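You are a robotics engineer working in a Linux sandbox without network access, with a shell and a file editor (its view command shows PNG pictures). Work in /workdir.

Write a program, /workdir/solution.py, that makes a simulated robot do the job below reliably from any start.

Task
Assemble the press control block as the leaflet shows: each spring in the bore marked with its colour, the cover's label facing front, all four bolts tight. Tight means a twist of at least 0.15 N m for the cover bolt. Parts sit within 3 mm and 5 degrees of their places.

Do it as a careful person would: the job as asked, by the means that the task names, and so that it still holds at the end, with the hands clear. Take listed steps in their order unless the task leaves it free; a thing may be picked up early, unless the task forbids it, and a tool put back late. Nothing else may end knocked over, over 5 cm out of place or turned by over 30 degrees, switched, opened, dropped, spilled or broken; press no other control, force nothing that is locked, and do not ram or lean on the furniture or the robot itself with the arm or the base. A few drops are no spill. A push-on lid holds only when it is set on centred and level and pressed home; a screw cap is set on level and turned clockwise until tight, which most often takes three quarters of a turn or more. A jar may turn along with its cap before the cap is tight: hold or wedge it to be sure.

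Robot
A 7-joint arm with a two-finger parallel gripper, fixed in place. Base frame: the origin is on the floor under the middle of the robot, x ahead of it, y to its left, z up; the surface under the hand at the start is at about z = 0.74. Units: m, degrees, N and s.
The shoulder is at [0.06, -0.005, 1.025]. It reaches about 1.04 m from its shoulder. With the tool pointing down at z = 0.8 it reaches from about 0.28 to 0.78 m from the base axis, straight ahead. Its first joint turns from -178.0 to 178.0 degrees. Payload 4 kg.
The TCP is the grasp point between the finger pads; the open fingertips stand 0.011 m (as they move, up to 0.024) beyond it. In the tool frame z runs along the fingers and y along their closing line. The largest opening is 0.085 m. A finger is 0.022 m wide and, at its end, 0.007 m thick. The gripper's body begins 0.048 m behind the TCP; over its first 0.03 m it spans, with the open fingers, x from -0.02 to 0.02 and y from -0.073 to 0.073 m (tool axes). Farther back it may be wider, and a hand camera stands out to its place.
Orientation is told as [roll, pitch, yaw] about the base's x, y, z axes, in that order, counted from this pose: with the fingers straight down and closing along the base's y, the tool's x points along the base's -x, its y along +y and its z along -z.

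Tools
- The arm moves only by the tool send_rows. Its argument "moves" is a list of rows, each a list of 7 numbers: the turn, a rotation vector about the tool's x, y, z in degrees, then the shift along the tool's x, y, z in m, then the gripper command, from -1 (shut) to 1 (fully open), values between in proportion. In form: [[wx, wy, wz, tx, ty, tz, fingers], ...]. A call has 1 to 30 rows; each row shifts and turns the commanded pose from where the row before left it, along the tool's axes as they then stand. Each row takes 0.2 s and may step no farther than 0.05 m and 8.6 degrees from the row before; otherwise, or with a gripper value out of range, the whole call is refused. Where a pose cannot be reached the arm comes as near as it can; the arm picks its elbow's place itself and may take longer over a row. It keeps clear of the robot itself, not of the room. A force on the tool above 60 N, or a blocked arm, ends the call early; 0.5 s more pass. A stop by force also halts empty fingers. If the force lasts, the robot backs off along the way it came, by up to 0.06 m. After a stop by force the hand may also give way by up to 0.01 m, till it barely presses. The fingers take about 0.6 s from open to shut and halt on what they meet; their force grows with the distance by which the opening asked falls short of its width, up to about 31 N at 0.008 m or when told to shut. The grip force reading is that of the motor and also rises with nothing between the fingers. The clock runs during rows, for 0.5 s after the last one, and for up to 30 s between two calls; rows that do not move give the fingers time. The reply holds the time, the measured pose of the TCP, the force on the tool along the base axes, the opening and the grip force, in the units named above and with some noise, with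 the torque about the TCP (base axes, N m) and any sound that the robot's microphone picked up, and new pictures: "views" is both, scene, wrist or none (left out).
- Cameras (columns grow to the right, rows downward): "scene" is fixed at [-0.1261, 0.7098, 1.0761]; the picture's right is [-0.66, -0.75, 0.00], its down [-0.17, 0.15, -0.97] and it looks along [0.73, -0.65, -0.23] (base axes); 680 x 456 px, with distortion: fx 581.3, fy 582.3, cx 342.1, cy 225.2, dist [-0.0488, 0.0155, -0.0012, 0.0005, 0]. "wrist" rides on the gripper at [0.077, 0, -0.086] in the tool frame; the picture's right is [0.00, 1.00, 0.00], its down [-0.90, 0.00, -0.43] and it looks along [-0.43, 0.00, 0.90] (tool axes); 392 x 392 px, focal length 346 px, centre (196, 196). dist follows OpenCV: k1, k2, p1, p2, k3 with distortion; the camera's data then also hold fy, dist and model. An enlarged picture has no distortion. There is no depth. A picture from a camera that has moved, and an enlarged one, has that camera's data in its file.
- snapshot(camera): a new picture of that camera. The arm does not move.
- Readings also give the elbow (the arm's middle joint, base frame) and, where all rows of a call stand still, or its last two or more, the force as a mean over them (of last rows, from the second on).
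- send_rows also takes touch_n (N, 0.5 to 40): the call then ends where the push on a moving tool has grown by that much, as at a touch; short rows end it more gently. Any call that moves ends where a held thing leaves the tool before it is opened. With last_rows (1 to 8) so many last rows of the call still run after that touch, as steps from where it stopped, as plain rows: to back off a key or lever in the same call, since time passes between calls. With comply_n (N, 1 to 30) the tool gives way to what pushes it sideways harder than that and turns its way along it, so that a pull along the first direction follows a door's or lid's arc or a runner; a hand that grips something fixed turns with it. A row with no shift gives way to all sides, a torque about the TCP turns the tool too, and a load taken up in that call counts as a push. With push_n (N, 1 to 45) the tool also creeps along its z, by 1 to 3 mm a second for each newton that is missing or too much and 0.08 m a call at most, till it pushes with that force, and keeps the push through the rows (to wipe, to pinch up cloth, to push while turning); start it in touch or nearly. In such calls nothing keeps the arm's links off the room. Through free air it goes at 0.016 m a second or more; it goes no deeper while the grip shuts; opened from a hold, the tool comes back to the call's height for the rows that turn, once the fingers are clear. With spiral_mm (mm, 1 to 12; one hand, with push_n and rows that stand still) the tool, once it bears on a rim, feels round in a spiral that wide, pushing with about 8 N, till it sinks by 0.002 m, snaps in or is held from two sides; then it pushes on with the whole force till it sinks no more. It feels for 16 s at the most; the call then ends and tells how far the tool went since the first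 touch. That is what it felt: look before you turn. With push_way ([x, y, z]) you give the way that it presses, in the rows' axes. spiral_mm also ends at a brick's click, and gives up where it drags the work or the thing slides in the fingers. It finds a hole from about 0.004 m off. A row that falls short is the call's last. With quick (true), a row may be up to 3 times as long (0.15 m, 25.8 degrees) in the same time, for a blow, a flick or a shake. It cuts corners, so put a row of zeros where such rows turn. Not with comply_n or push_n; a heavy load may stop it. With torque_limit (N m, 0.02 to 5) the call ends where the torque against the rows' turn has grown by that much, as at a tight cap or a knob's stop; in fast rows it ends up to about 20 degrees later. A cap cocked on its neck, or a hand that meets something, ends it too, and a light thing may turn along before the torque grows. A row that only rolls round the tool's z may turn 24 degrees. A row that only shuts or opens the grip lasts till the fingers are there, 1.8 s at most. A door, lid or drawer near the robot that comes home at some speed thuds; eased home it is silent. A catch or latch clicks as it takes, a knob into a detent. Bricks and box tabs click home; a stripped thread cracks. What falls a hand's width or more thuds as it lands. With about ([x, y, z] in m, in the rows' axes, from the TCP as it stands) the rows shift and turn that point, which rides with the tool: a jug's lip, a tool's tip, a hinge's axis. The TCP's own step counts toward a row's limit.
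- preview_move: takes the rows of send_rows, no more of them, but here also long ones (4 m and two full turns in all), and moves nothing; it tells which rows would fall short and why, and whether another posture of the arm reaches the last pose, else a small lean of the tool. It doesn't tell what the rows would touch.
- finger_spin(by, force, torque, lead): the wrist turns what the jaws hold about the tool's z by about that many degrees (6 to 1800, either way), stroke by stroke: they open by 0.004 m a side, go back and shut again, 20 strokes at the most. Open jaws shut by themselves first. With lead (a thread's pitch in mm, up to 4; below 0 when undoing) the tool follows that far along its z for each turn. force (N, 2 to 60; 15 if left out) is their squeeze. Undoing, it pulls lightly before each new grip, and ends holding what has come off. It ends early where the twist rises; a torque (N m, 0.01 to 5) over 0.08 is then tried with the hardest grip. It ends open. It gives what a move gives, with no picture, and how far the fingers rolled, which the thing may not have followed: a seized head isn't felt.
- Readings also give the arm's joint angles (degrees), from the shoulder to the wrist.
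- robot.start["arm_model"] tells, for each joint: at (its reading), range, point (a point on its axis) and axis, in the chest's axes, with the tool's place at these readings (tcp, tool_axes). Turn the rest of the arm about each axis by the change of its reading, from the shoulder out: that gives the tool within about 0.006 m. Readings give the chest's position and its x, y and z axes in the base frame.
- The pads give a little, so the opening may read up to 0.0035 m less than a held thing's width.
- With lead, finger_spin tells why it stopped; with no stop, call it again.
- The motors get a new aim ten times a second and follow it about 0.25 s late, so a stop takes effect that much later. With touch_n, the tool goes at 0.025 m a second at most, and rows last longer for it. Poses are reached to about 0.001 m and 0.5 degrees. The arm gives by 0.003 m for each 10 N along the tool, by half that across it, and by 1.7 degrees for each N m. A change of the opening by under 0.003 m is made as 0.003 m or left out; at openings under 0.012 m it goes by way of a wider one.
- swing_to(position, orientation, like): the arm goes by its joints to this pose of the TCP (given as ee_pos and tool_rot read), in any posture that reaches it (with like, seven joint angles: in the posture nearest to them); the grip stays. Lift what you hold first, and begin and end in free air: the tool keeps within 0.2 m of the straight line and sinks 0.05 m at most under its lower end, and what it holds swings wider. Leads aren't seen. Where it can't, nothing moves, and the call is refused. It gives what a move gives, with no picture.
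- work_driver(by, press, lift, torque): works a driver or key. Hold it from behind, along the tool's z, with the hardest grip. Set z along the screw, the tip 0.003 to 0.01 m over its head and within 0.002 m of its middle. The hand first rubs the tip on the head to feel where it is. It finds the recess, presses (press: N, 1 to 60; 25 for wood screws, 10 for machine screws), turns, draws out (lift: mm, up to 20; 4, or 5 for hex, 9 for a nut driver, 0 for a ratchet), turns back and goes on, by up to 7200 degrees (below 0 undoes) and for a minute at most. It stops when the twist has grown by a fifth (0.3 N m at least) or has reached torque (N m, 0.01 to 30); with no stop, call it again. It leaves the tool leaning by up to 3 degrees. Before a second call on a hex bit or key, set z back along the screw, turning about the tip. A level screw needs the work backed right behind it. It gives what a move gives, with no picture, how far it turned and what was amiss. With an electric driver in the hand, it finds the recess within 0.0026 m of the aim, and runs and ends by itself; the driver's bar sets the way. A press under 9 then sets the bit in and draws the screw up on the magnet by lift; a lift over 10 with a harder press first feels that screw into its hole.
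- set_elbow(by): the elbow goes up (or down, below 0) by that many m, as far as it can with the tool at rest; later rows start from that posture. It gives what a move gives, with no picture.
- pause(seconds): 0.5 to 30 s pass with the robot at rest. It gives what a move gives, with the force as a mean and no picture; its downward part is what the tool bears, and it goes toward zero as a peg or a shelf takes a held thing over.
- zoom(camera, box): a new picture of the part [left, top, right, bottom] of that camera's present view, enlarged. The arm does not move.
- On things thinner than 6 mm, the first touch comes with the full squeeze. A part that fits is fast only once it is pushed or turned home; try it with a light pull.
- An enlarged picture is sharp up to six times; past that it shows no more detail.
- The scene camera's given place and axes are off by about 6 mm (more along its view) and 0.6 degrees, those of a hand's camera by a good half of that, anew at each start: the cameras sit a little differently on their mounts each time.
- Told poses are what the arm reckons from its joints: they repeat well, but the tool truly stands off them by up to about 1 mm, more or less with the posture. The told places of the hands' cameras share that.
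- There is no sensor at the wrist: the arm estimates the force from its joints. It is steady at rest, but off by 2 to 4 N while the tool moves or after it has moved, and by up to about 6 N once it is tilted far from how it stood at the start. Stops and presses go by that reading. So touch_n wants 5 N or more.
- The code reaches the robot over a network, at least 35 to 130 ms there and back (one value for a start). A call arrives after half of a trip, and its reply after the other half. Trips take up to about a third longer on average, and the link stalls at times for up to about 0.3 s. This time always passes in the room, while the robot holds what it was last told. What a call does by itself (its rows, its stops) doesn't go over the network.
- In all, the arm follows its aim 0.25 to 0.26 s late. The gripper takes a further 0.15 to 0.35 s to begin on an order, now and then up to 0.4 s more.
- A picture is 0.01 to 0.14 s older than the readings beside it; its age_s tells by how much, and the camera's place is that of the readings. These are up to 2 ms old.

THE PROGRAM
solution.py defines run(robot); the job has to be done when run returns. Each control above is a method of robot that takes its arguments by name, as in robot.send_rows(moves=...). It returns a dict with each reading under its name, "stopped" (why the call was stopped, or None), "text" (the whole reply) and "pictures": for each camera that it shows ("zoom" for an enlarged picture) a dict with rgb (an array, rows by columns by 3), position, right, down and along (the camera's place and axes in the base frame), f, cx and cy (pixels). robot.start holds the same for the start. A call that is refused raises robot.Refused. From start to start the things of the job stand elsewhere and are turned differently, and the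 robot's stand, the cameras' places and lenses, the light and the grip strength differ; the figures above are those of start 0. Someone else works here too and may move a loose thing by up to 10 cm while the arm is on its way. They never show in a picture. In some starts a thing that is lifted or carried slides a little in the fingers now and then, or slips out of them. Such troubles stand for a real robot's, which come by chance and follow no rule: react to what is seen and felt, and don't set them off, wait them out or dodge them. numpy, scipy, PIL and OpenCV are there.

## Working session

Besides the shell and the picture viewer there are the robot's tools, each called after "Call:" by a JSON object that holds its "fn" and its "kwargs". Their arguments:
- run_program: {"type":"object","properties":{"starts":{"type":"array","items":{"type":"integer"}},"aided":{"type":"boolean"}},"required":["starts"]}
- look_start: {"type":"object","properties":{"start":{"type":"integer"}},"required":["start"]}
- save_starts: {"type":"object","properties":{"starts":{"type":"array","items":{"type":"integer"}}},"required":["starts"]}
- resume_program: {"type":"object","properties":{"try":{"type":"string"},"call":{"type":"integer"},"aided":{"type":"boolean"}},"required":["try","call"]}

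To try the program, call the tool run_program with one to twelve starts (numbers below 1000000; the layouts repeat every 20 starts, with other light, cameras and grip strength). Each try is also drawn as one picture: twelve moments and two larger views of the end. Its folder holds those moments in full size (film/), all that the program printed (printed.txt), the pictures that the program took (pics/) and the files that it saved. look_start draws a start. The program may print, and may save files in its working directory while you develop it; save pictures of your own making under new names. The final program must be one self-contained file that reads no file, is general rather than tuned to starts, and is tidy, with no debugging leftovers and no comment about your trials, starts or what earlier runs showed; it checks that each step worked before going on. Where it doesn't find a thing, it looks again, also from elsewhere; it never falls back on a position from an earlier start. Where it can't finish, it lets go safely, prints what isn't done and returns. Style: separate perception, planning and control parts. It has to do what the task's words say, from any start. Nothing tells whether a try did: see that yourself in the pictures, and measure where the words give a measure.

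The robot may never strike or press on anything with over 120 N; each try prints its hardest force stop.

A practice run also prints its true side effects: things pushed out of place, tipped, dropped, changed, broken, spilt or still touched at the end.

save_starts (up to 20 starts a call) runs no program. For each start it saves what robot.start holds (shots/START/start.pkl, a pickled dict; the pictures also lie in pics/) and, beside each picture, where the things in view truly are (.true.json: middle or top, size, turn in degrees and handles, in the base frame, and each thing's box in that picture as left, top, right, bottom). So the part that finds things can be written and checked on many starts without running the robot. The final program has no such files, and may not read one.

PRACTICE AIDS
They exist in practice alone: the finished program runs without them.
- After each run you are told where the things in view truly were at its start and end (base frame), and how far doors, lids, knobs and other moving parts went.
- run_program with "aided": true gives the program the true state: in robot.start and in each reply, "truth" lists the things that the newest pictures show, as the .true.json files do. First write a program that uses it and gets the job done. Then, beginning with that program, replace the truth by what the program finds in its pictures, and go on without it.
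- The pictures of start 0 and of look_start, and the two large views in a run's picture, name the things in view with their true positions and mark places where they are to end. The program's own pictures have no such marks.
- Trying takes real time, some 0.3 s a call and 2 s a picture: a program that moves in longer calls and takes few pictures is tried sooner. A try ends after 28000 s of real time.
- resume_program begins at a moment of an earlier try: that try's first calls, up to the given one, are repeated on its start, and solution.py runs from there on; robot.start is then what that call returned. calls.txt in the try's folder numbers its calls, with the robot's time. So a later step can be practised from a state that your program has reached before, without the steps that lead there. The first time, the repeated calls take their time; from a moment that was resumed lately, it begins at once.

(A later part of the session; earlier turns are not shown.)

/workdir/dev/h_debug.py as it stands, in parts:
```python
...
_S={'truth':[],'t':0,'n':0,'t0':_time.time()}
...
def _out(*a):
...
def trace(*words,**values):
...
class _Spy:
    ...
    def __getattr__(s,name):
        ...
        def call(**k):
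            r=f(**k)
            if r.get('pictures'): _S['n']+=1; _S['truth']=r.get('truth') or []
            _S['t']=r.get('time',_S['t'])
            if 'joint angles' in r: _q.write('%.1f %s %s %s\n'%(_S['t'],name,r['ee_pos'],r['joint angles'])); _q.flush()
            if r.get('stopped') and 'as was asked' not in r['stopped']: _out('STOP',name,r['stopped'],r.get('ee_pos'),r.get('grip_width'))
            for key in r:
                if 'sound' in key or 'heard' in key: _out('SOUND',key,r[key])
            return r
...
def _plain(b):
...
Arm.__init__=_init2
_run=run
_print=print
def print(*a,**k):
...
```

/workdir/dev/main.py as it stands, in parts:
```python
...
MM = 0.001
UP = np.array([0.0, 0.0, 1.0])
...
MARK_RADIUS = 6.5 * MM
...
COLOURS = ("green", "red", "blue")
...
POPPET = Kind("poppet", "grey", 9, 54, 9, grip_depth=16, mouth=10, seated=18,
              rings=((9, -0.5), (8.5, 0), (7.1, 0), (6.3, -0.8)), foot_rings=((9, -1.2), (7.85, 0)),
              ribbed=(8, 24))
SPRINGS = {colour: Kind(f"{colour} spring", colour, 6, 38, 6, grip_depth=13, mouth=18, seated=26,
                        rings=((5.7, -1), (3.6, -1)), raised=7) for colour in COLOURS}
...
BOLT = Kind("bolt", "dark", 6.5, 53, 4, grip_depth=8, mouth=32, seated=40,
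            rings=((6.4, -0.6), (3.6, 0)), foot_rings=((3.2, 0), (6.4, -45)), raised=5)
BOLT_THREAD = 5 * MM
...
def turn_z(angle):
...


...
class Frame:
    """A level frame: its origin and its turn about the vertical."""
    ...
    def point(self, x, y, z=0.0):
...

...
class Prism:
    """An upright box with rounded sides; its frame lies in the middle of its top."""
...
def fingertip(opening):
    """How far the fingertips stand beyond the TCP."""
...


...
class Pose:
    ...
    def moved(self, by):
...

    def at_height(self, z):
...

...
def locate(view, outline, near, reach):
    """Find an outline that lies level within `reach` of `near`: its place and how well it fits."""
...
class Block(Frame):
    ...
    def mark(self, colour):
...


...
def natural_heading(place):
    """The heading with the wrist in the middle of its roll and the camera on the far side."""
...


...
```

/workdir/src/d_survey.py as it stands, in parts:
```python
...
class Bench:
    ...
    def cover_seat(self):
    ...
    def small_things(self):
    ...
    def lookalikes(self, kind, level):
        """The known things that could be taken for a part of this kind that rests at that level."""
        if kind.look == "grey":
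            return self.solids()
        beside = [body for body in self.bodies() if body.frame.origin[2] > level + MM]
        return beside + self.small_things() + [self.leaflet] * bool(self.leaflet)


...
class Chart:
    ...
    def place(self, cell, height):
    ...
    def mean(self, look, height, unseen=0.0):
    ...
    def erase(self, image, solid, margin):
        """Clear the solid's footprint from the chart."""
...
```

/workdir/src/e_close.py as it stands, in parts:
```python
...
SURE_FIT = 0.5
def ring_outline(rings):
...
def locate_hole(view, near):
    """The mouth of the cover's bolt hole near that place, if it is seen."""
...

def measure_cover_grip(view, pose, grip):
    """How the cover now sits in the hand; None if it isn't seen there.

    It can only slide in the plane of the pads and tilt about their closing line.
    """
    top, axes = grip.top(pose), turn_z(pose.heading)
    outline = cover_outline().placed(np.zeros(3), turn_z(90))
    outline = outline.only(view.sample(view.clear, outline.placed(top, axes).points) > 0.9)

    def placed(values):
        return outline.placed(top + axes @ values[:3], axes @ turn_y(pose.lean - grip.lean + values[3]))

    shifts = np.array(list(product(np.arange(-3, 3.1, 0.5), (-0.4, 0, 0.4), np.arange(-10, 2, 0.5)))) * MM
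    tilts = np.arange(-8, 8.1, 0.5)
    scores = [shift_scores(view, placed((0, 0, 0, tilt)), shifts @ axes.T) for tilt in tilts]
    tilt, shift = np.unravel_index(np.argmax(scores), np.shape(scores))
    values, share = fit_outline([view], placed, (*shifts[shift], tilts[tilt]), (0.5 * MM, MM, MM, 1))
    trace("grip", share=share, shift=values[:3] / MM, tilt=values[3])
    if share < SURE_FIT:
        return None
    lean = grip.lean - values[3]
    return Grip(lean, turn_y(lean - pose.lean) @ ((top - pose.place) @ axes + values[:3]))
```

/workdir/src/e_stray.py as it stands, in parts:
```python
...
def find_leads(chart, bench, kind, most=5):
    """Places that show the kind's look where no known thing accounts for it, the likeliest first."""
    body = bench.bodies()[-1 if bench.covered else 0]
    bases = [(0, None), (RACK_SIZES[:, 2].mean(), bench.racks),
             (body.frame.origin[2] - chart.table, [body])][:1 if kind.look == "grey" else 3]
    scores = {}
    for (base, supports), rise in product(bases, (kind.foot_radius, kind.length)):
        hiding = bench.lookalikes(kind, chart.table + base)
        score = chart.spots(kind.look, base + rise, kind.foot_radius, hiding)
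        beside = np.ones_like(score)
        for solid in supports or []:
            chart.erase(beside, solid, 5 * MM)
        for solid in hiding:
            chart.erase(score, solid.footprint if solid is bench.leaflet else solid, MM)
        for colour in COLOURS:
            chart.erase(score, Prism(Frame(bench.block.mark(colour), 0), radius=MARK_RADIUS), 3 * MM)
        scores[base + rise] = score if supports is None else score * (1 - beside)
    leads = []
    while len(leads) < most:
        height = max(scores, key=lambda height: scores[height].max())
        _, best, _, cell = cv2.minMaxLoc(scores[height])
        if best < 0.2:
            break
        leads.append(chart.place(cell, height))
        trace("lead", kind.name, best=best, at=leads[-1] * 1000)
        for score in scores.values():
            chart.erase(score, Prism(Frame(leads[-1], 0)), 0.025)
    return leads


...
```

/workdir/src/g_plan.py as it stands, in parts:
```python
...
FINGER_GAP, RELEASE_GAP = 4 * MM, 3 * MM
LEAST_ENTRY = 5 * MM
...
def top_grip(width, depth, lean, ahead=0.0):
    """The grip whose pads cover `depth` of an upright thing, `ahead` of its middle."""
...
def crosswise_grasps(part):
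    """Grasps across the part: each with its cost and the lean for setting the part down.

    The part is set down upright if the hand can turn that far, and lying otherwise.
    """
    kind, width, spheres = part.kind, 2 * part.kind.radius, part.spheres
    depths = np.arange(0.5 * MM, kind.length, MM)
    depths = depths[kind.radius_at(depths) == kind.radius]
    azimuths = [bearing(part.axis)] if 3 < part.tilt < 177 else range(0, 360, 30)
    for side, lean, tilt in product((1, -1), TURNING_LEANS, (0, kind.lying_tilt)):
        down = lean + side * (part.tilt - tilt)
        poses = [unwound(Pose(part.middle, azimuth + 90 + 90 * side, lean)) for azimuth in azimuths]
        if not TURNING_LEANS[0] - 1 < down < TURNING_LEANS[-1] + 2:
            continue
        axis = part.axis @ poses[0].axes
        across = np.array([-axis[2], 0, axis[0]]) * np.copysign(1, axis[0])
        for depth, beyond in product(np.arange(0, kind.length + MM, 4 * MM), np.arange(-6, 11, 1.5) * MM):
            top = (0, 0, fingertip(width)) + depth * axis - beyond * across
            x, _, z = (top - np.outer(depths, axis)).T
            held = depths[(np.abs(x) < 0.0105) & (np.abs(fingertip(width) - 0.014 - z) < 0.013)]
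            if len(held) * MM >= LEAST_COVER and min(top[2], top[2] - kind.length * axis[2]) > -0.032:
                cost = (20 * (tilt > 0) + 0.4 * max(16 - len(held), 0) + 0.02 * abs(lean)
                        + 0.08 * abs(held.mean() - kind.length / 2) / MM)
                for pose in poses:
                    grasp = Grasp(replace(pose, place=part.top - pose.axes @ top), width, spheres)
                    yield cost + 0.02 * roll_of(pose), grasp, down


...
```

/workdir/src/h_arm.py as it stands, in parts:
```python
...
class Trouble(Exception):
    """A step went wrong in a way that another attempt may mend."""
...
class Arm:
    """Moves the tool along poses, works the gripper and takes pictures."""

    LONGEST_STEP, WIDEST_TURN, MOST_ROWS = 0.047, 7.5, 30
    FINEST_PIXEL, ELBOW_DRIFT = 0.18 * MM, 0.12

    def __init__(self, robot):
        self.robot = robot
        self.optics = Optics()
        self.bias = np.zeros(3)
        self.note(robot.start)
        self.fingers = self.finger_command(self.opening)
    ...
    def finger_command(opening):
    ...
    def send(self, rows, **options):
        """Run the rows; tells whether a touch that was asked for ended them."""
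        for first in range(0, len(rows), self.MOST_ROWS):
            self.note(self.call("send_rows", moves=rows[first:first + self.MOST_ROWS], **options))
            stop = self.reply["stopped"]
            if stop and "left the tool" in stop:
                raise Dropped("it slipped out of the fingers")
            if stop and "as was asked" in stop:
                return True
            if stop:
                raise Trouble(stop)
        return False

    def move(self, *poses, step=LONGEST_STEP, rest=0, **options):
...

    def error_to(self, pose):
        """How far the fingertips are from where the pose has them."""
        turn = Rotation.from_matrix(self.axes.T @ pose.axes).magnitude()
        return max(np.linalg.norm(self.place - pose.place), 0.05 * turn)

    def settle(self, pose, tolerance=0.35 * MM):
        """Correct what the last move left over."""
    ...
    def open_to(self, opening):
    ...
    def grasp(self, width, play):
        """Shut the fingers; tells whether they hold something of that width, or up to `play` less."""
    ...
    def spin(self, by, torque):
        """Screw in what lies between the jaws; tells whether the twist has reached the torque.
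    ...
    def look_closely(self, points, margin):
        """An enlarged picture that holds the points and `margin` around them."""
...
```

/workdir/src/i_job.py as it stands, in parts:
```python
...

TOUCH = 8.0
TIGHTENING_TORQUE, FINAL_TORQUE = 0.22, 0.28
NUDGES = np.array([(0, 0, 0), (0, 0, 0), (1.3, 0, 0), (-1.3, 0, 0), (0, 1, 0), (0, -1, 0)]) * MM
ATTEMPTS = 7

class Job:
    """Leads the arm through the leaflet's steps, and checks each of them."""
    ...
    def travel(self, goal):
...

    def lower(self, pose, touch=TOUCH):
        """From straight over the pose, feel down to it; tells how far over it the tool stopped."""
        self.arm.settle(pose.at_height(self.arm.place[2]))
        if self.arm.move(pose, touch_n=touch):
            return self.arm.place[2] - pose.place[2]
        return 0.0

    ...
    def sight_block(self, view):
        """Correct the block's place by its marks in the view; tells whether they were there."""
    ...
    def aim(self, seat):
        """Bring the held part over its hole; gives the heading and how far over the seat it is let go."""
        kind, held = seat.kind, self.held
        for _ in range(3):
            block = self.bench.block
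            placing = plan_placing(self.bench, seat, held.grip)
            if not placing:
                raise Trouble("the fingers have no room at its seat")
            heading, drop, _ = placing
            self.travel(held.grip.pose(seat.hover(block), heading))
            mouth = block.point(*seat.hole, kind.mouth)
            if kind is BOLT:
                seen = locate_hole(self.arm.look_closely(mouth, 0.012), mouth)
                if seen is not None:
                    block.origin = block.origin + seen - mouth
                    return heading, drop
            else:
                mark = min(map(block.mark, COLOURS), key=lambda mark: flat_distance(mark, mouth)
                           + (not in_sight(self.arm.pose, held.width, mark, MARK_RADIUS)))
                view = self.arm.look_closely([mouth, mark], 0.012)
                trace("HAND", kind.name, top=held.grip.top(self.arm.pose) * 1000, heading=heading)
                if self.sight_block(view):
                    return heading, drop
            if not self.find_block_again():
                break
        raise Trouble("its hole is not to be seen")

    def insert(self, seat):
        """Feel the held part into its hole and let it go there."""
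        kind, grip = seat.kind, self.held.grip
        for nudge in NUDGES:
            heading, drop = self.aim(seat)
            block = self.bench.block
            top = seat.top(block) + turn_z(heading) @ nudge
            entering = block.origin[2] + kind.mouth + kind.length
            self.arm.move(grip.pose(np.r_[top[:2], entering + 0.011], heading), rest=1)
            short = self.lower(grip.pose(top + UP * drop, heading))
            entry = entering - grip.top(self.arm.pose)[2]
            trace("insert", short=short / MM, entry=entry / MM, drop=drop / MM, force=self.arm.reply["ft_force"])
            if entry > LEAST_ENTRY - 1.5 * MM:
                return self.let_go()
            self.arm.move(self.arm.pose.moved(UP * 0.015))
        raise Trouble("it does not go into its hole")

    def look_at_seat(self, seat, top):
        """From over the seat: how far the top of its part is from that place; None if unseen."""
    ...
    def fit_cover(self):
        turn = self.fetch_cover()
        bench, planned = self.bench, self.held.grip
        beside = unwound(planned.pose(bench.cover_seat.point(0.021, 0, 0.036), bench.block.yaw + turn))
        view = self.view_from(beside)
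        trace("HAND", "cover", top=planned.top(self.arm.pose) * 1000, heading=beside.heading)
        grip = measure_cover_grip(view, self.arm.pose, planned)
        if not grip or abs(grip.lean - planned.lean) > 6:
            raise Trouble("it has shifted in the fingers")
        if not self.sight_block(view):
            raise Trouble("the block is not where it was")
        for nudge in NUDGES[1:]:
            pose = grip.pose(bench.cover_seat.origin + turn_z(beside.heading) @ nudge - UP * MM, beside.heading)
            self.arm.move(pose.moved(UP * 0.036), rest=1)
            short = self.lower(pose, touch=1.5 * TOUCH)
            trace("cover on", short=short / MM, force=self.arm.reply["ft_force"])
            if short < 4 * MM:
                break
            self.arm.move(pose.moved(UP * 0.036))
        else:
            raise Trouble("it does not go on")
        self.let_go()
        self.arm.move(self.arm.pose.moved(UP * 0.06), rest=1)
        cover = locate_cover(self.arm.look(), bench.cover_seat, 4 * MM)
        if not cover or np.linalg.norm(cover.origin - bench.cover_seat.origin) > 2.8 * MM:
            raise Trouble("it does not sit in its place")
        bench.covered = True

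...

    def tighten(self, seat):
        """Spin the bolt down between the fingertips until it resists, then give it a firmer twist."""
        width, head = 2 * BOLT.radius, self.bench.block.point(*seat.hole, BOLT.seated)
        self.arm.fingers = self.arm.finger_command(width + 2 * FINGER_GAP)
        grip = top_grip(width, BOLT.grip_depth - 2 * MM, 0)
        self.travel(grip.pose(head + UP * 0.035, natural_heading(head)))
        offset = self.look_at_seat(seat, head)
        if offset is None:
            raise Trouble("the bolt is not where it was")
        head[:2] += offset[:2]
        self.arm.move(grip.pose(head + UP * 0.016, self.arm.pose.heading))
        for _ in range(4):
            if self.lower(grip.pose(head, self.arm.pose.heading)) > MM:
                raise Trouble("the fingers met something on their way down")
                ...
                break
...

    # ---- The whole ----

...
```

```bash
cd /workdir; cp -r src dev/src_v2; python3 - <<'E'
import re
def sub(f,a,b,n=1):
    s=open(f).read(); assert s.count(a)>=1,(f,a); assert n!=1 or s.count(a)==1,(f,a,s.count(a)); open(f,'w').write(s.replace(a,b))
J='src/i_job.py'
sub(J,'''TOUCH = 8.0
TIGHTENING_TORQUE, FINAL_TORQUE = 0.22, 0.28
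NUDGES = np.array([(0, 0, 0), (0, 0, 0), (1.3, 0, 0), (-1.3, 0, 0), (0, 1, 0), (0, -1, 0)]) * MM
''','''TOUCH = 7.0
CREEP_STEP = 1.5 * MM
TIGHT_TORQUE, FIRM_TORQUE = 0.19, 0.3
STROKE, MOST_STROKES = 300.0, 6
NUDGES = np.array([(x, y, 0) for x, y in ((0, 0), (-1.3, 0), (1.3, 0), (0, 1.3), (0, -1.3), (0, 0),
                                          (-2.6, 0), (2.6, 0))]) * MM
''')
sub(J,'''    def lower(self, pose, touch=TOUCH):
        """From straight over the pose, feel down to it; tells how far over it the tool stopped."""
        self.arm.settle(pose.at_height(self.arm.place[2]))
        if self.arm.move(pose, touch_n=touch):
''','''    def lower(self, pose, touch=TOUCH, creep=0.0):
        """From straight over the pose, feel down to it; tells how far over it the tool stopped.

        It creeps for the first stretch, so that a touch there doesn't shift the load in the fingers.
        """
        start = self.arm.place[2]
        self.arm.settle(pose.at_height(start))
        heights = np.arange(start - CREEP_STEP, max(start - creep, pose.place[2]), -CREEP_STEP)
        if self.arm.move(*map(pose.at_height, heights), pose, touch_n=touch):
''')
sub(J,'''        """Bring the held part over its hole; gives the heading and how far over the seat it is let go."""''',
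'''        """Bring the held part over its hole; gives the heading, and where its top is when it is let go."""''')
sub(J,'''                seen = locate_hole(self.arm.look_closely(mouth, 0.012), mouth)
                if seen is not None:
                    block.origin = block.origin + seen - mouth
                    return heading, drop
''','''                seen = locate_hole(self.arm.look_closely(mouth, 0.012), mouth)
                if seen is not None:
                    block.origin = block.origin + seen - mouth
                    return heading, seat.top(block) + UP * drop
''')
sub(J,'''                if self.sight_block(view):
                    return heading, drop
''','''                if self.sight_block(view):
                    return heading, seat.top(block) + UP * drop + play_of_seat(view, seat, block)
''')
sub(J,'''            heading, drop = self.aim(seat)
            block = self.bench.block
            top = seat.top(block) + turn_z(heading) @ nudge
            entering = block.origin[2] + kind.mouth + kind.length
            self.arm.move(grip.pose(np.r_[top[:2], entering + 0.011], heading), rest=1)
            short = self.lower(grip.pose(top + UP * drop, heading))
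''','''            heading, top = self.aim(seat)
            top = top + turn_z(heading) @ nudge
            entering = self.bench.block.origin[2] + kind.mouth + kind.length
            self.arm.move(grip.pose(np.r_[top[:2], entering + 0.011], heading), rest=1)
            short = self.lower(grip.pose(top, heading), creep=0.011 + LEAST_ENTRY)
''')
sub(J,'''entry=entry / MM, drop=drop / MM, force''','''entry=entry / MM, force''')
sub(J,'''bench.cover_seat.point(0.021, 0, 0.036)''','''bench.cover_seat.point(0.032, 0, 0.036)''')
sub(J,'''        for nudge in NUDGES[1:]:''','''        for nudge in NUDGES:''')
s=open(J).read()
a=s.index('    def tighten(self, seat):'); b=s.index('    # ---- The whole ----')
s=s[:a]+'''    def twist(self, pose, by):
        """Take the bolt's head at the pose and turn it clockwise; tells whether it has resisted."""
        self.arm.roll(self.arm.pose.heading - pose.heading)
        self.arm.settle(pose, tolerance=0.5 * MM)
        if not self.arm.grasp(2 * BOLT.radius, play=MM):
            raise Trouble("the fingers did not close on its head")
        t0 = self.arm.reply["wrist_torque"][2]
        resisted = self.arm.roll(by, torque_limit=FIRM_TORQUE)
        trace("stroke", resisted, turned=pose.heading - self.arm.pose.heading, t0=t0, t1=self.arm.reply["wrist_torque"][2], f=self.arm.reply["ft_force"], d=(self.arm.place - pose.place) / MM, w=self.arm.opening / MM, q=self.arm.reply["joint angles"][6])
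        self.arm.open_to(2 * (BOLT.radius + FINGER_GAP))
        return resisted

    def tighten(self, seat):
        """Run the bolt down in long strokes, prove its torque, and end with a firmer twist."""
        width, head = 2 * BOLT.radius, self.bench.block.point(*seat.hole, BOLT.seated)
        self.arm.fingers = self.arm.finger_command(width + 2 * FINGER_GAP)
        grip = top_grip(width, BOLT.grip_depth - 2 * MM, 0)
        self.travel(grip.pose(head + UP * 0.035, natural_heading(head)))
        offset = self.look_at_seat(seat, head)
        if offset is None:
            raise Trouble("the bolt is not where it was")
        head[:2] += offset[:2]
        pose = grip.pose(head, self.arm.pose.heading)
        self.arm.move(pose.moved(UP * 0.016))
        if self.lower(pose) > MM:
            raise Trouble("the fingers met something on their way down")
        for _ in range(MOST_STROKES):
            if self.twist(replace(pose, heading=pose.heading + STROKE / 2), STROKE):
                break
        self.arm.roll(self.arm.pose.heading - pose.heading)
        for _ in range(3):
            self.arm.settle(pose, tolerance=0.5 * MM)
            if self.arm.spin(600, TIGHT_TORQUE):
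                break
        else:
            raise Trouble("it does not come tight")
        self.twist(pose, 24)
        self.arm.move(self.arm.pose.moved(UP * 0.02))
        offset = self.look_at_seat(seat, head)
        if offset is None or offset[2] > 0.7 * BOLT_THREAD:
            raise Trouble("its head is not down on the cover")

'''+s[b:]
open(J,'w').write(s)
A='src/h_arm.py'
sub(A,'''    LONGEST_STEP, WIDEST_TURN, MOST_ROWS = 0.047, 7.5, 30''','''    LONGEST_STEP, WIDEST_TURN, WIDEST_ROLL, MOST_ROWS = 0.047, 7.5, 23.5, 30''')
sub(A,'''    def error_to(self, pose):''','''    def roll(self, by, **options):
        """Turn the tool clockwise about its own axis."""
        count = int(abs(by) / self.WIDEST_ROLL) + 1
        return self.send([[0, 0, by / count, 0, 0, 0, self.fingers]] * count, **options)

    def error_to(self, pose):''')
sub(A,'''            if stop and "as was asked" in stop:''','''            if stop and ("as was asked" in stop or "torque" in stop):''')
sub('src/e_close.py','''def measure_cover_grip(''','''def play_of_seat(view, seat, block):
    """How far off its bore's axis the poppet stands that is to take a spring; zero for other seats."""
    mouth = block.point(*seat.hole, seat.kind.mouth)
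    if seat.kind in SPRINGS.values():
        seen, share = locate(view, ring_outline(POPPET.rings), mouth, 1.5 * MM)
        trace("mouth", share=share, moved=(seen - mouth) / MM)
        if share > SURE_FIT:
            return seen - mouth
    return np.zeros(3)


def measure_cover_grip(''')
sub('src/g_plan.py','''            held = depths[(np.abs(x) < 0.0105) & (np.abs(fingertip(width) - 0.014 - z) < 0.013)]
''','''            held, firm = (depths[(np.abs(x) < 0.0105) & (np.abs(fingertip(width) - 0.014 - z) < half)]
                          for half in (0.013, 0.0105))
''')
sub('src/g_plan.py','''                cost = (20 * (tilt > 0) + 0.4 * max(16 - len(held), 0) + 0.02 * abs(lean)
                        + 0.08 * abs(held.mean() - kind.length / 2) / MM)''','''                cost = (20 * (tilt > 0) + sum(0.25 * max(16 - len(some), 0) for some in (held, firm))
                        + 0.02 * abs(lean) + 0.08 * abs(held.mean() - kind.length / 2) / MM)''')
sub('src/d_survey.py','''        return beside + self.small_things() + [self.leaflet] * bool(self.leaflet)
''','''        marks = [Prism(Frame(self.block.mark(colour), 0), radius=MARK_RADIUS)
                 for colour in COLOURS if colour == kind.look]
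        return beside + marks + self.small_things() + [self.leaflet] * bool(self.leaflet)
''')
sub('src/e_stray.py','''        for colour in COLOURS:
            chart.erase(score, Prism(Frame(bench.block.mark(colour), 0), radius=MARK_RADIUS), 3 * MM)
''','')
s=open('dev/h_debug.py').read()
s=s.replace("_run=run\n","""_attempt=Job.attempt; _states=[]
def _attempt2(self,name,*a):
    if self.bench:
        _states.append(dict(name=name,t=_S['t'],optics=(self.arm.optics.mount,self.arm.optics.table_rgb),bench=_plain(self.bench),bias=self.arm.bias))
        _pk.dump(_states,open('states.pkl','wb'))
    _out('STEP',name)
    return _attempt(self,name,*a)
Job.attempt=_attempt2
_run=run
""").replace("if r.get('stopped') and 'as was asked' not in r['stopped']:","if r.get('stopped') and ('as was asked' not in r['stopped'] or 'torque_limit' in k):")
open('dev/h_debug.py','w').write(s)
E
python3 dev/build.py h_debug; python3 -c "import solution"; cd dev; timeout 500 python3 check_right.py 1 40 2>&1 | tail -5
```

```text
12 cage r=0.86 z=0 az=150 ['X'] [(46, 54), (51, 0), (168, 18)]
Counter({2: 22, 1: 17, 'X': 1}) 1.757103443145752
```

Call:
{"fn": "run_program", "kwargs": {"starts": [20,29,32,34], "aided": true}}

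```text
start 20: the program ran to its end; ended at 3755 s after 1357 calls; force stops 0; side effects: none; picture: runs/027_start20/film.png
truly, at the start (base frame, m): valve cage middle [0.666, 0.271, 0.767], turned -66.0 degrees; hollow poppet middle [0.434, 0.325, 0.767], turned -10.0 degrees; green poppet spring middle [0.605, 0.335, 0.766], turned -90.0 degrees; valve cage middle [0.682, 0.334, 0.767], turned 115.0 degrees; hollow poppet middle [0.68, 0.412, 0.767], turned -100.0 degrees; red poppet spring middle [0.605, 0.427, 0.766], turned -90.0 degrees; valve cage middle [0.359, 0.377, 0.767], turned 57.0 degrees; hollow poppet middle [0.453, 0.199, 0.767], turned -92.0 degrees; blue poppet spring middle [0.605, 0.381, 0.766], turned -90.0 degrees; dowel pin middle [0.717, 0.024, 0.755], turned -172.0 degrees; dowel pin middle [0.711, -0.098, 0.755], turned -154.0 degrees; brass orifice middle [0.513, 0.109, 0.752], turned 154.0 degrees; blue control cover middle [0.492, -0.079, 0.756], turned 47.0 degrees; cover bolt middle [0.625, -0.16, 0.771], turned -90.0 degrees; cover bolt middle [0.625, -0.202, 0.771], turned -90.0 degrees; cover bolt middle [0.625, -0.244, 0.771], turned -90.0 degrees
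truly, at the end (base frame, m): blue control cover middle [0.581, 0.15, 0.812], turned -90.0 degrees; cover bolt middle [0.562, 0.232, 0.809], turned -6.0 degrees; cover bolt middle [0.562, 0.068, 0.809], turned 35.0 degrees; cover bolt middle [0.598, 0.068, 0.809], turned 101.0 degrees; cover bolt middle [0.598, 0.232, 0.809], turned 44.0 degrees; steel press block middle [0.58, 0.15, 0.768], turned -90.0 degrees; press control leaflet middle [0.862, 0.281, 0.873], turned -89.0 degrees; red hex key middle [0.535, -0.26, 0.785], turned -90.0 degrees
cage in the red bore: it slipped out of the fingers
bolt 2: it slipped out of the fingers
bolt 2: it slipped out of the fingers
tightening bolt 2: it does not come tight
tightening bolt 4: it does not come tight
tightening bolt 4: it does not come tight
tightening bolt 4: it does not come tight
tightening bolt 4: it does not come tight
tightening bolt 4: it does not come tight
tightening bolt 4: it does not come tight
The block is assembled.
sim 3755 real 5956 pics 248

start 29: the program ran to its end; ended at 1284 s after 636 calls; force stops 0; side effects: none; picture: runs/027_start29/film.png
truly, at the start (base frame, m): valve cage middle [0.511, 0.368, 0.767], turned -15.0 degrees; hollow poppet middle [0.859, 0.316, 0.767], turned 68.0 degrees; green poppet spring middle [0.66, 0.148, 0.759], turned 67.0 degrees; valve cage middle [0.51, 0.0, 0.767], turned -27.0 degrees; hollow poppet middle [0.624, 0.182, 0.767], turned 76.0 degrees; red poppet spring middle [0.655, 0.277, 0.766], turned -90.0 degrees; valve cage middle [0.756, 0.13, 0.767], turned 7.0 degrees; hollow poppet middle [0.391, 0.138, 0.767], turned -83.0 degrees; blue poppet spring middle [0.655, 0.231, 0.766], turned -90.0 degrees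; dowel pin middle [0.766, -0.46, 0.755], turned -121.0 degrees; brass orifice middle [0.764, 0.016, 0.752], turned -36.0 degrees; blue control cover middle [0.467, -0.134, 0.756], turned -123.0 degrees; cover bolt middle [0.675, -0.31, 0.771], turned -90.0 degrees; cover bolt middle [0.675, -0.352, 0.771], turned -90.0 degrees; cover bolt middle [0.675, -0.394, 0.771], turned -90.0 degrees; cover bolt middle [0.675, -0.436, 0.771], turned -90.0 degrees
truly, at the end (base frame, m): blue control cover middle [0.63, 0.0, 0.812], turned -90.0 degrees; cover bolt middle [0.648, 0.082, 0.809], turned 58.0 degrees; cover bolt middle [0.612, 0.082, 0.809], turned 19.0 degrees; cover bolt middle [0.612, -0.082, 0.809], turned -127.0 degrees; cover bolt middle [0.648, -0.082, 0.809], turned -156.0 degrees; steel press block middle [0.63, 0.0, 0.768], turned -90.0 degrees; press control leaflet middle [0.949, -0.032, 0.873], turned -106.0 degrees; red hex key middle [0.585, -0.41, 0.785], turned -90.0 degrees
The block is assembled.
sim 1284 real 2040 pics 81

start 32: the program ran to its end; ended at 1036 s after 651 calls; force stops 0; side effects: none; picture: runs/027_start32/film.png
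truly, at the start (base frame, m): valve cage middle [0.739, 0.388, 0.767], turned -3.0 degrees; hollow poppet middle [0.542, 0.254, 0.767], turned -85.0 degrees; green poppet spring middle [0.605, 0.235, 0.766], turned -90.0 degrees; valve cage middle [0.681, 0.079, 0.767], turned 129.0 degrees; hollow poppet middle [0.539, 0.176, 0.767], turned -176.0 degrees; red poppet spring middle [0.605, 0.327, 0.766], turned -90.0 degrees; valve cage middle [0.743, 0.447, 0.767], turned -110.0 degrees; hollow poppet middle [0.495, 0.198, 0.767], turned 152.0 degrees; blue poppet spring middle [0.605, 0.281, 0.766], turned -90.0 degrees; dowel pin middle [0.498, 0.035, 0.755], turned 150.0 degrees; dowel pin middle [0.594, -0.35, 0.755], turned 38.0 degrees; brass orifice middle [0.709, -0.064, 0.752], turned -85.0 degrees; blue control cover middle [0.482, -0.172, 0.756], turned -62.0 degrees; cover bolt middle [0.625, -0.26, 0.771], turned -90.0 degrees; cover bolt middle [0.625, -0.302, 0.771], turned -90.0 degrees; cover bolt middle [0.625, -0.344, 0.771], turned -90.0 degrees
truly, at the end (base frame, m): blue control cover middle [0.58, 0.05, 0.812], turned -90.0 degrees; cover bolt middle [0.562, 0.132, 0.809], turned 89.0 degrees; cover bolt middle [0.598, -0.032, 0.809], turned -166.0 degrees; cover bolt middle [0.562, -0.032, 0.809], turned -127.0 degrees; cover bolt middle [0.598, 0.132, 0.809], turned 94.0 degrees; steel press block middle [0.58, 0.05, 0.768], turned -90.0 degrees; press control leaflet middle [0.875, 0.126, 0.873], turned -100.0 degrees; red hex key middle [0.535, -0.36, 0.785], turned -90.0 degrees
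The block is assembled.
sim 1036 real 1577 pics 83

start 34: the program ran to its end; ended at 1005 s after 635 calls; force stops 0; side effects: none; picture: runs/027_start34/film.png
truly, at the start (base frame, m): valve cage middle [0.688, 0.15, 0.767], turned -140.0 degrees; hollow poppet middle [0.745, 0.555, 0.767], turned 119.0 degrees; green poppet spring middle [0.605, 0.335, 0.766], turned -90.0 degrees; valve cage middle [0.545, 0.541, 0.767], turned 156.0 degrees; hollow poppet middle [0.669, 0.427, 0.767], turned -101.0 degrees; red poppet spring middle [0.605, 0.427, 0.766], turned -90.0 degrees; valve cage middle [0.68, 0.26, 0.767], turned -45.0 degrees; hollow poppet middle [0.398, 0.411, 0.767], turned -83.0 degrees; blue poppet spring middle [0.605, 0.381, 0.766], turned -90.0 degrees; dowel pin middle [0.679, -0.059, 0.755], turned -163.0 degrees; dowel pin middle [0.492, 0.08, 0.755], turned -35.0 degrees; brass orifice middle [0.44, 0.091, 0.752], turned 110.0 degrees; blue control cover middle [0.558, -0.064, 0.756], turned -98.0 degrees; cover bolt middle [0.625, -0.16, 0.771], turned -90.0 degrees; cover bolt middle [0.625, -0.202, 0.771], turned -90.0 degrees; cover bolt middle [0.625, -0.244, 0.771], turned -90.0 degrees
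truly, at the end (base frame, m): blue control cover middle [0.58, 0.15, 0.812], turned -90.0 degrees; cover bolt middle [0.598, 0.068, 0.809], turned 37.0 degrees; cover bolt middle [0.562, 0.232, 0.809], turned 44.0 degrees; cover bolt middle [0.562, 0.068, 0.809], turned 35.0 degrees; cover bolt middle [0.598, 0.232, 0.809], turned 51.0 degrees; steel press block middle [0.58, 0.15, 0.768], turned -90.0 degrees; press control leaflet middle [0.882, 0.066, 0.873], turned -89.0 degrees; red hex key middle [0.535, -0.26, 0.785], turned -90.0 degrees
The block is assembled.
sim 1005 real 1607 pics 83
```

```bash
cd /workdir; for s in 20 29 32 34; do echo == $s; grep -c . runs/027_start$s/trace.txt; grep "PRINT\|Traceback" runs/027_start$s/trace.txt | cut -c1-150; done; grep -A22 "STEP tightening bolt 1" runs/027_start20/trace.txt | cut -c1-230
```

```text
== 20
411
107 p25 PRINT cage in the red bore: it slipped out of the fingers
714 p94 PRINT bolt 2: it slipped out of the fingers
862 p117 PRINT bolt 2: it slipped out of the fingers
1628 p145 PRINT tightening bolt 2: it does not come tight
2271 p163 PRINT tightening bolt 4: it does not come tight
2568 p177 PRINT tightening bolt 4: it does not come tight
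2808 p191 PRINT tightening bolt 4: it does not come tight
3033 p205 PRINT tightening bolt 4: it does not come tight
3303 p219 PRINT tightening bolt 4: it does not come tight
3549 p233 PRINT tightening bolt 4: it does not come tight
3755 p248 PRINT The block is assembled.
== 29
217
1284 p81 PRINT The block is assembled.
== 32
223
1036 p83 PRINT The block is assembled.
== 34
223
1005 p83 PRINT The block is assembled.
1002 p142 STEP tightening bolt 1
1008 p143 seated bolt share=0.82 shift=[0.59, 0.22, 5.82] 
1008 p143 SEAT bolt top=[597.99, 232.25, 836.14] TRUE d=[-36.0, -0.3, 4.4] tilt=0 yaw=10.0
1025 p143 stroke False turned=300.3 t0=0.07 t1=0.01 f=[-1.7, -1.1, 0.7] d=[-0.31, 0.08, -0.87] w=12.8 q=-113.6 
1042 p143 stroke False turned=300.1 t0=0.04 t1=0.14 f=[0.9, 0.1, -0.2] d=[-0.81, -0.12, -0.77] w=12.8 q=-119.2 
1056 p143 stroke False turned=300.1 t0=0.04 t1=0.03 f=[0.8, -1.7, -1.1] d=[-0.21, -0.12, -0.67] w=12.8 q=-116.3 
1073 p143 stroke False turned=300.2 t0=0.1 t1=0.12 f=[-1.8, -3.6, -0.5] d=[-0.31, -0.22, -1.17] w=12.8 q=-119.3 
1090 p143 stroke False turned=300.3 t0=-0.02 t1=0.07 f=[-0.7, 0.5, 1.7] d=[-0.01, 0.78, 1.23] w=12.8 q=-114.5 
1104 p143 stroke False turned=300.0 t0=0.07 t1=0.14 f=[-0.5, -0.4, 1.0] d=[0.09, 0.68, 1.33] w=12.8 q=-116.3 
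1175 p143 spin None by=600.0 at=[598.37, 232.15, 855.85] q7=-60.4 
1240 p143 spin None by=600.0 at=[597.77, 232.35, 855.85] q7=-56.4 
1299 p143 STOP finger_spin the twist at the wrist rose to the torque asked for [0.598, 0.2335, 0.8558] 0.0198
1299 p143 spin the twist at the wrist rose to the torque asked for by=600.0 at=[598.27, 233.55, 856.05] q7=-120.6 
1305 p143 stroke False turned=24.0 t0=-0.03 t1=0.15 f=[3.1, -3.6, 2.0] d=[0.19, -0.12, 0.93] w=12.5 q=-57.9 
1308 p144 seated bolt share=0.83 shift=[0.05, -0.46, 0.69] 
1308 p144 SEAT bolt top=[598.58, 232.47, 836.14] TRUE d=[-36.6, -0.5, 4.4] tilt=0 yaw=10.0
1308 p144 STEP tightening bolt 2
1312 p144 elbow q=[-27.7, 56.8, -73.1, 86.8, 55.4, 77.4, -42.7] to=[-5.7, 37.2, -22.2, 87.5, 15.9, 58.1, -13.4] 
1314 p145 seated bolt share=0.72 shift=[0.01, 0.21, 5.77] 
1314 p145 SEAT bolt top=[562.63, 68.11, 836.14] TRUE d=[-0.6, -0.1, 4.4] tilt=0 yaw=51.0
1331 p145 stroke False turned=300.1 t0=0.0 t1=0.01 f=[2.5, -2.5, 1.2] d=[-0.9, 0.27, -1.25] w=12.8 q=-108.0 
1348 p145 stroke False turned=300.0 t0=0.03 t1=0.1 f=[1.8, 0.5, 0.4] d=[0.1, 0.87, -0.95] w=12.8 q=-106.1 
1364 p145 stroke False turned=300.4 t0=-0.03 t1=0.1 f=[0.0, 2.2, -0.8] d=[-0.5, 0.47, -0.65] w=12.8 q=-106.5 
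```

```bash
cd /workdir; for s in 32 29; do echo == $s; sed -n '/STEP tightening bolt 1/,$p' runs/027_start$s/trace.txt | grep -v "STOP finger\|elbow\|SEAT" | cut -c1-150; done
```

```text
== 32
582 p75 STEP tightening bolt 1
588 p76 seated bolt share=0.75 shift=[1.63, 1.06, 4.41] 
607 p76 stroke False turned=300.2 t0=-0.12 t1=0.07 f=[-1.0, 1.8, -0.8] d=[0.72, 0.92, -0.62] w=12.7 q=-113.8 
622 p76 stroke False turned=299.9 t0=-0.05 t1=-0.05 f=[-1.8, -0.9, 0.2] d=[0.12, 0.42, -0.82] w=12.7 q=-114.3 
637 p76 stroke False turned=300.6 t0=0.04 t1=0.11 f=[-5.5, 1.3, 0.0] d=[0.32, 0.42, 0.28] w=12.7 q=-115.8 
650 p76 stroke False turned=300.1 t0=0.04 t1=0.1 f=[-2.0, -0.2, 0.2] d=[0.02, 0.12, -0.22] w=12.7 q=-111.7 
662 p76 STOP send_rows stopped in row 11: the torque grew by the amount asked; the commanded pose is now the measured one [0.5987, 0.1314, 0.8548] 0.0
662 p76 stroke True turned=219.5 t0=0.02 t1=0.06 f=[-1.3, 0.0, 0.1] d=[-0.08, 0.02, 1.48] w=12.0 q=-55.0 
679 p76 spin the twist at the wrist rose to the torque asked for by=600.0 at=[598.5, 130.75, 854.65] q7=-21.4 
685 p76 STOP send_rows stopped in row 2: the torque grew by the amount asked; the commanded pose is now the measured one [0.5987, 0.1315, 0.8545] 0.01
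685 p76 stroke True turned=11.6 t0=-0.11 t1=0.12 f=[-2.1, 2.2, 0.3] d=[-0.08, 0.12, 1.18] w=12.0 q=-25.3 
688 p77 seated bolt share=0.88 shift=[0.11, -0.21, 0.23] 
688 p77 STEP tightening bolt 2
692 p78 seated bolt share=0.81 shift=[0.83, 0.97, 5.36] 
707 p78 stroke False turned=299.9 t0=0.0 t1=0.08 f=[-1.0, 0.6, -0.6] d=[-0.22, 0.63, -0.22] w=12.7 q=-109.6 
725 p78 stroke False turned=300.1 t0=-0.07 t1=0.13 f=[0.7, 2.1, -0.4] d=[0.08, 0.73, -0.32] w=12.7 q=-106.2 
739 p78 stroke False turned=300.1 t0=-0.05 t1=0.03 f=[-1.3, 3.5, 0.0] d=[0.28, 0.63, -0.52] w=12.7 q=-106.3 
752 p78 stroke False turned=300.4 t0=0.03 t1=0.21 f=[-0.8, 2.4, -0.2] d=[0.48, 0.83, -0.42] w=12.7 q=-107.4 
764 p78 STOP send_rows stopped in row 11: the torque grew by the amount asked; the commanded pose is now the measured one [0.5625, -0.0315, 0.8547] 0.
764 p78 stroke True turned=243.9 t0=-0.04 t1=-0.04 f=[-1.7, 1.6, -0.9] d=[-0.12, 1.33, 1.38] w=11.6 q=-71.1 
784 p78 spin the twist at the wrist rose to the torque asked for by=600.0 at=[562.32, -33.27, 854.45] q7=-0.1 
790 p78 stroke False turned=24.3 t0=0.06 t1=-0.19 f=[-1.8, 2.5, 1.9] d=[0.48, -0.27, 0.88] w=12.3 q=-32.0 
793 p79 seated bolt share=0.85 shift=[-0.13, -0.35, 0.89] 
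793 p79 STEP tightening bolt 3
798 p80 seated bolt share=0.76 shift=[1.78, 0.93, 4.78] 
811 p80 stroke False turned=300.2 t0=0.08 t1=-0.06 f=[0.6, 1.3, 0.0] d=[-0.0, 0.7, -0.78] w=12.7 q=-107.3 
831 p80 stroke False turned=300.0 t0=-0.11 t1=-0.03 f=[-2.7, 1.2, -0.2] d=[0.6, 1.2, 0.32] w=12.7 q=-107.8 
849 p80 stroke False turned=300.4 t0=-0.14 t1=0.01 f=[0.0, 2.6, 2.1] d=[0.2, 1.5, -0.38] w=12.7 q=-110.4 
864 p80 stroke False turned=300.4 t0=-0.01 t1=0.09 f=[0.6, 0.9, 1.6] d=[-0.3, 0.4, -0.38] w=12.7 q=-110.1 
877 p80 stroke False turned=300.2 t0=-0.02 t1=0.19 f=[-3.2, 0.0, 4.8] d=[-0.1, 0.4, 2.02] w=12.7 q=-111.1 
889 p80 STOP send_rows stopped in row 4: the torque grew by the amount asked; the commanded pose is now the measured one [0.5627, 0.1318, 0.8542] 0.01
889 p80 stroke True turned=54.3 t0=0.0 t1=0.11 f=[-0.8, -0.4, 0.5] d=[-0.2, 0.5, 0.92] w=12.3 q=74.2 
906 p80 spin the twist at the wrist rose to the torque asked for by=600.0 at=[563.04, 131.06, 854.6] q7=5.3 
912 p80 stroke False turned=23.6 t0=0.01 t1=0.18 f=[-2.6, -0.4, 0.1] d=[0.1, 0.4, 0.82] w=12.0 q=-3.8 
915 p81 seated bolt share=0.85 shift=[0.18, 0.18, 0.4] 
915 p81 STEP tightening bolt 4
919 p82 seated bolt share=0.74 shift=[0.3, 0.9, 4.22] 
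936 p82 stroke False turned=300.2 t0=0.07 t1=-0.07 f=[-0.2, 2.9, 0.1] d=[0.69, 0.39, 0.2] w=12.7 q=-113.5 
950 p82 stroke False turned=300.3 t0=-0.05 t1=-0.03 f=[-0.8, 3.1, 1.1] d=[0.49, 0.39, 0.2] w=12.7 q=-112.9 
965 p82 stroke False turned=300.4 t0=-0.06 t1=-0.1 f=[-1.7, -1.9, 0.2] d=[-0.21, -0.01, 0.1] w=12.7 q=-109.8 
979 p82 stroke False turned=300.1 t0=0.09 t1=-0.03 f=[-0.8, 0.7, -0.2] d=[-0.01, 0.19, -0.3] w=12.7 q=-112.8 
991 p82 stroke False turned=300.0 t0=0.01 t1=-0.06 f=[-2.7, 1.3, 3.3] d=[0.39, 0.39, 1.2] w=12.7 q=-110.2 
1007 p82 stroke False turned=299.7 t0=-0.01 t1=0.05 f=[-1.1, 1.2, 4.7] d=[-0.41, -0.01, 1.6] w=12.7 q=-112.1 
1025 p82 spin the twist at the wrist rose to the torque asked for by=600.0 at=[597.21, -33.04, 854.27] q7=-42.7 
1031 p82 stroke False turned=23.6 t0=-0.1 t1=0.07 f=[0.4, -0.4, 0.2] d=[0.59, -0.21, 0.8] w=12.3 q=-54.4 
1034 p83 seated bolt share=0.86 shift=[0.12, -0.25, -0.22] 
1036 p83 PRINT The block is assembled.
== 29
554 p73 STEP tightening bolt 1
560 p74 seated bolt share=0.85 shift=[-0.05, -0.51, 5.56] 
575 p74 stroke False turned=299.9 t0=-0.08 t1=0.05 f=[-0.9, -0.6, -2.9] d=[-0.04, 0.22, -0.97] w=12.9 q=-120.3 
591 p74 stroke False turned=300.5 t0=0.01 t1=-0.11 f=[-3.0, 1.1, -0.6] d=[-0.04, 0.02, -0.57] w=12.9 q=-115.1 
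609 p74 stroke False turned=300.2 t0=-0.11 t1=0.14 f=[-2.0, -1.0, -0.4] d=[0.26, 0.22, -1.27] w=12.9 q=-120.3 
622 p74 stroke False turned=300.2 t0=0.1 t1=0.08 f=[-1.8, -1.4, -0.9] d=[-0.04, 0.22, -0.97] w=12.9 q=-115.3 
638 p74 stroke False turned=300.3 t0=0.14 t1=0.04 f=[-2.0, 1.8, 0.4] d=[-0.54, -0.28, 1.13] w=12.0 q=-115.4 
651 p74 stroke False turned=300.6 t0=0.12 t1=-0.03 f=[-0.7, -0.8, 0.3] d=[0.56, 0.52, 1.13] w=12.0 q=-118.2 
704 p74 spin None by=600.0 at=[647.5, 82.7, 855.17] q7=-58.6 
767 p74 spin the twist at the wrist rose to the torque asked for by=600.0 at=[647.9, 82.1, 855.27] q7=-42.0 
772 p74 stroke False turned=24.0 t0=0.21 t1=0.04 f=[-0.2, 1.6, -0.6] d=[-0.24, -0.08, 0.23] w=12.9 q=-36.0 
774 p75 seated bolt share=0.85 shift=[-0.14, -0.14, 0.23] 
774 p75 STEP tightening bolt 2
779 p76 seated bolt share=0.75 shift=[-0.27, -0.5, 5.73] 
791 p76 stroke False turned=299.9 t0=0.0 t1=0.04 f=[-2.0, -0.8, -1.0] d=[-0.17, 0.29, -0.95] w=12.9 q=-112.8 
807 p76 stroke False turned=300.0 t0=-0.03 t1=0.05 f=[-1.3, 2.0, -1.0] d=[0.43, 0.29, -0.75] w=12.9 q=-111.4 
822 p76 stroke False turned=299.9 t0=0.04 t1=-0.06 f=[-0.7, 0.3, -0.3] d=[-0.07, 0.09, -0.85] w=12.9 q=-114.3 
836 p76 stroke False turned=300.4 t0=0.03 t1=-0.07 f=[-3.7, -1.6, -0.8] d=[0.13, 0.29, -1.35] w=12.9 q=-114.5 
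852 p76 stroke False turned=300.3 t0=-0.04 t1=-0.01 f=[1.0, 1.4, 1.6] d=[0.23, 0.19, 0.45] w=12.9 q=-111.2 
870 p76 STOP send_rows stopped in row 13: the torque grew by the amount asked; the commanded pose is now the measured one [0.6127, -0.0813, 0.8548] 0.
870 p76 stroke True turned=299.8 t0=-0.01 t1=0.31 f=[-0.3, 0.6, 0.2] d=[0.23, 0.19, 0.95] w=11.5 q=-113.3 
927 p76 spin the twist at the wrist rose to the torque asked for by=600.0 at=[611.84, -81.11, 855.19] q7=-87.3 
934 p76 stroke False turned=23.9 t0=0.13 t1=-0.23 f=[-1.2, 0.8, -1.3] d=[-0.27, 0.09, 0.25] w=12.0 q=-53.7 
937 p77 seated bolt share=0.88 shift=[-0.25, -0.31, 0.81] 
937 p77 STEP tightening bolt 3
944 p78 seated bolt share=0.86 shift=[-0.18, -0.21, 5.44] 
958 p78 stroke False turned=300.2 t0=0.18 t1=0.04 f=[-2.1, -1.0, 0.1] d=[-0.22, -0.22, -1.4] w=12.9 q=-111.5 
973 p78 stroke False turned=299.8 t0=-0.02 t1=-0.03 f=[-2.6, 2.0, 0.0] d=[0.08, 0.08, -0.6] w=12.9 q=-114.0 
988 p78 stroke False turned=300.2 t0=0.18 t1=0.16 f=[-0.9, -1.6, 0.6] d=[-0.12, -0.32, -0.7] w=12.9 q=-111.7 
1002 p78 stroke False turned=300.2 t0=0.11 t1=0.02 f=[-0.4, -0.2, -0.6] d=[-0.32, -0.52, -1.2] w=12.9 q=-114.1 
1019 p78 STOP send_rows stopped in row 11: the torque grew by the amount asked; the commanded pose is now the measured one [0.612, 0.0828, 0.8524] 0.0
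1019 p78 stroke True turned=239.0 t0=-0.11 t1=0.09 f=[0.1, -0.5, -0.1] d=[-0.22, -0.02, -1.4] w=12.9 q=-71.0 
1075 p78 spin the twist at the wrist rose to the torque asked for by=600.0 at=[611.59, 81.87, 855.24] q7=-39.8 
1081 p78 stroke False turned=23.9 t0=-0.11 t1=0.03 f=[-1.5, 0.0, 1.9] d=[1.18, -0.62, 1.0] w=12.0 q=-43.7 
1084 p79 seated bolt share=0.93 shift=[0.17, -0.18, 1.09] 
1084 p79 STEP tightening bolt 4
1088 p80 seated bolt share=0.76 shift=[-0.34, -0.38, 5.58] 
1102 p80 stroke False turned=300.2 t0=-0.12 t1=-0.04 f=[-1.8, 0.6, -0.5] d=[-0.38, -0.01, -1.08] w=12.9 q=-118.6 
1117 p80 stroke False turned=300.1 t0=0.16 t1=0.01 f=[-5.0, -1.4, -0.7] d=[-0.08, 0.09, -0.88] w=12.9 q=-118.3 
1131 p80 stroke False turned=300.5 t0=-0.05 t1=-0.18 f=[0.5, -3.3, -1.6] d=[-0.58, 0.09, -0.68] w=12.9 q=-118.2 
1145 p80 stroke False turned=300.6 t0=0.03 t1=0.04 f=[-4.6, -2.0, -2.0] d=[-0.28, -0.11, -0.68] w=12.9 q=-119.2 
1160 p80 STOP send_rows stopped in row 11: the torque grew by the amount asked; the commanded pose is now the measured one [0.6482, -0.0808, 0.8552] 0
1160 p80 stroke True turned=217.0 t0=-0.16 t1=0.09 f=[-3.9, 0.5, -0.4] d=[-0.18, 0.49, 1.52] w=11.5 q=-54.4 
1233 p80 spin None by=600.0 at=[647.05, -81.21, 855.87] q7=-59.4 
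1268 p80 spin the twist at the wrist rose to the torque asked for by=600.0 at=[647.85, -81.21, 855.87] q7=-107.0 
1275 p80 stroke False turned=24.1 t0=-0.08 t1=-0.07 f=[-1.0, 1.5, 0.2] d=[-0.08, -0.51, 0.62] w=13.2 q=-55.8 
1278 p81 seated bolt share=0.82 shift=[-0.14, -0.44, 0.68] 
1284 p81 PRINT The block is assembled.
```

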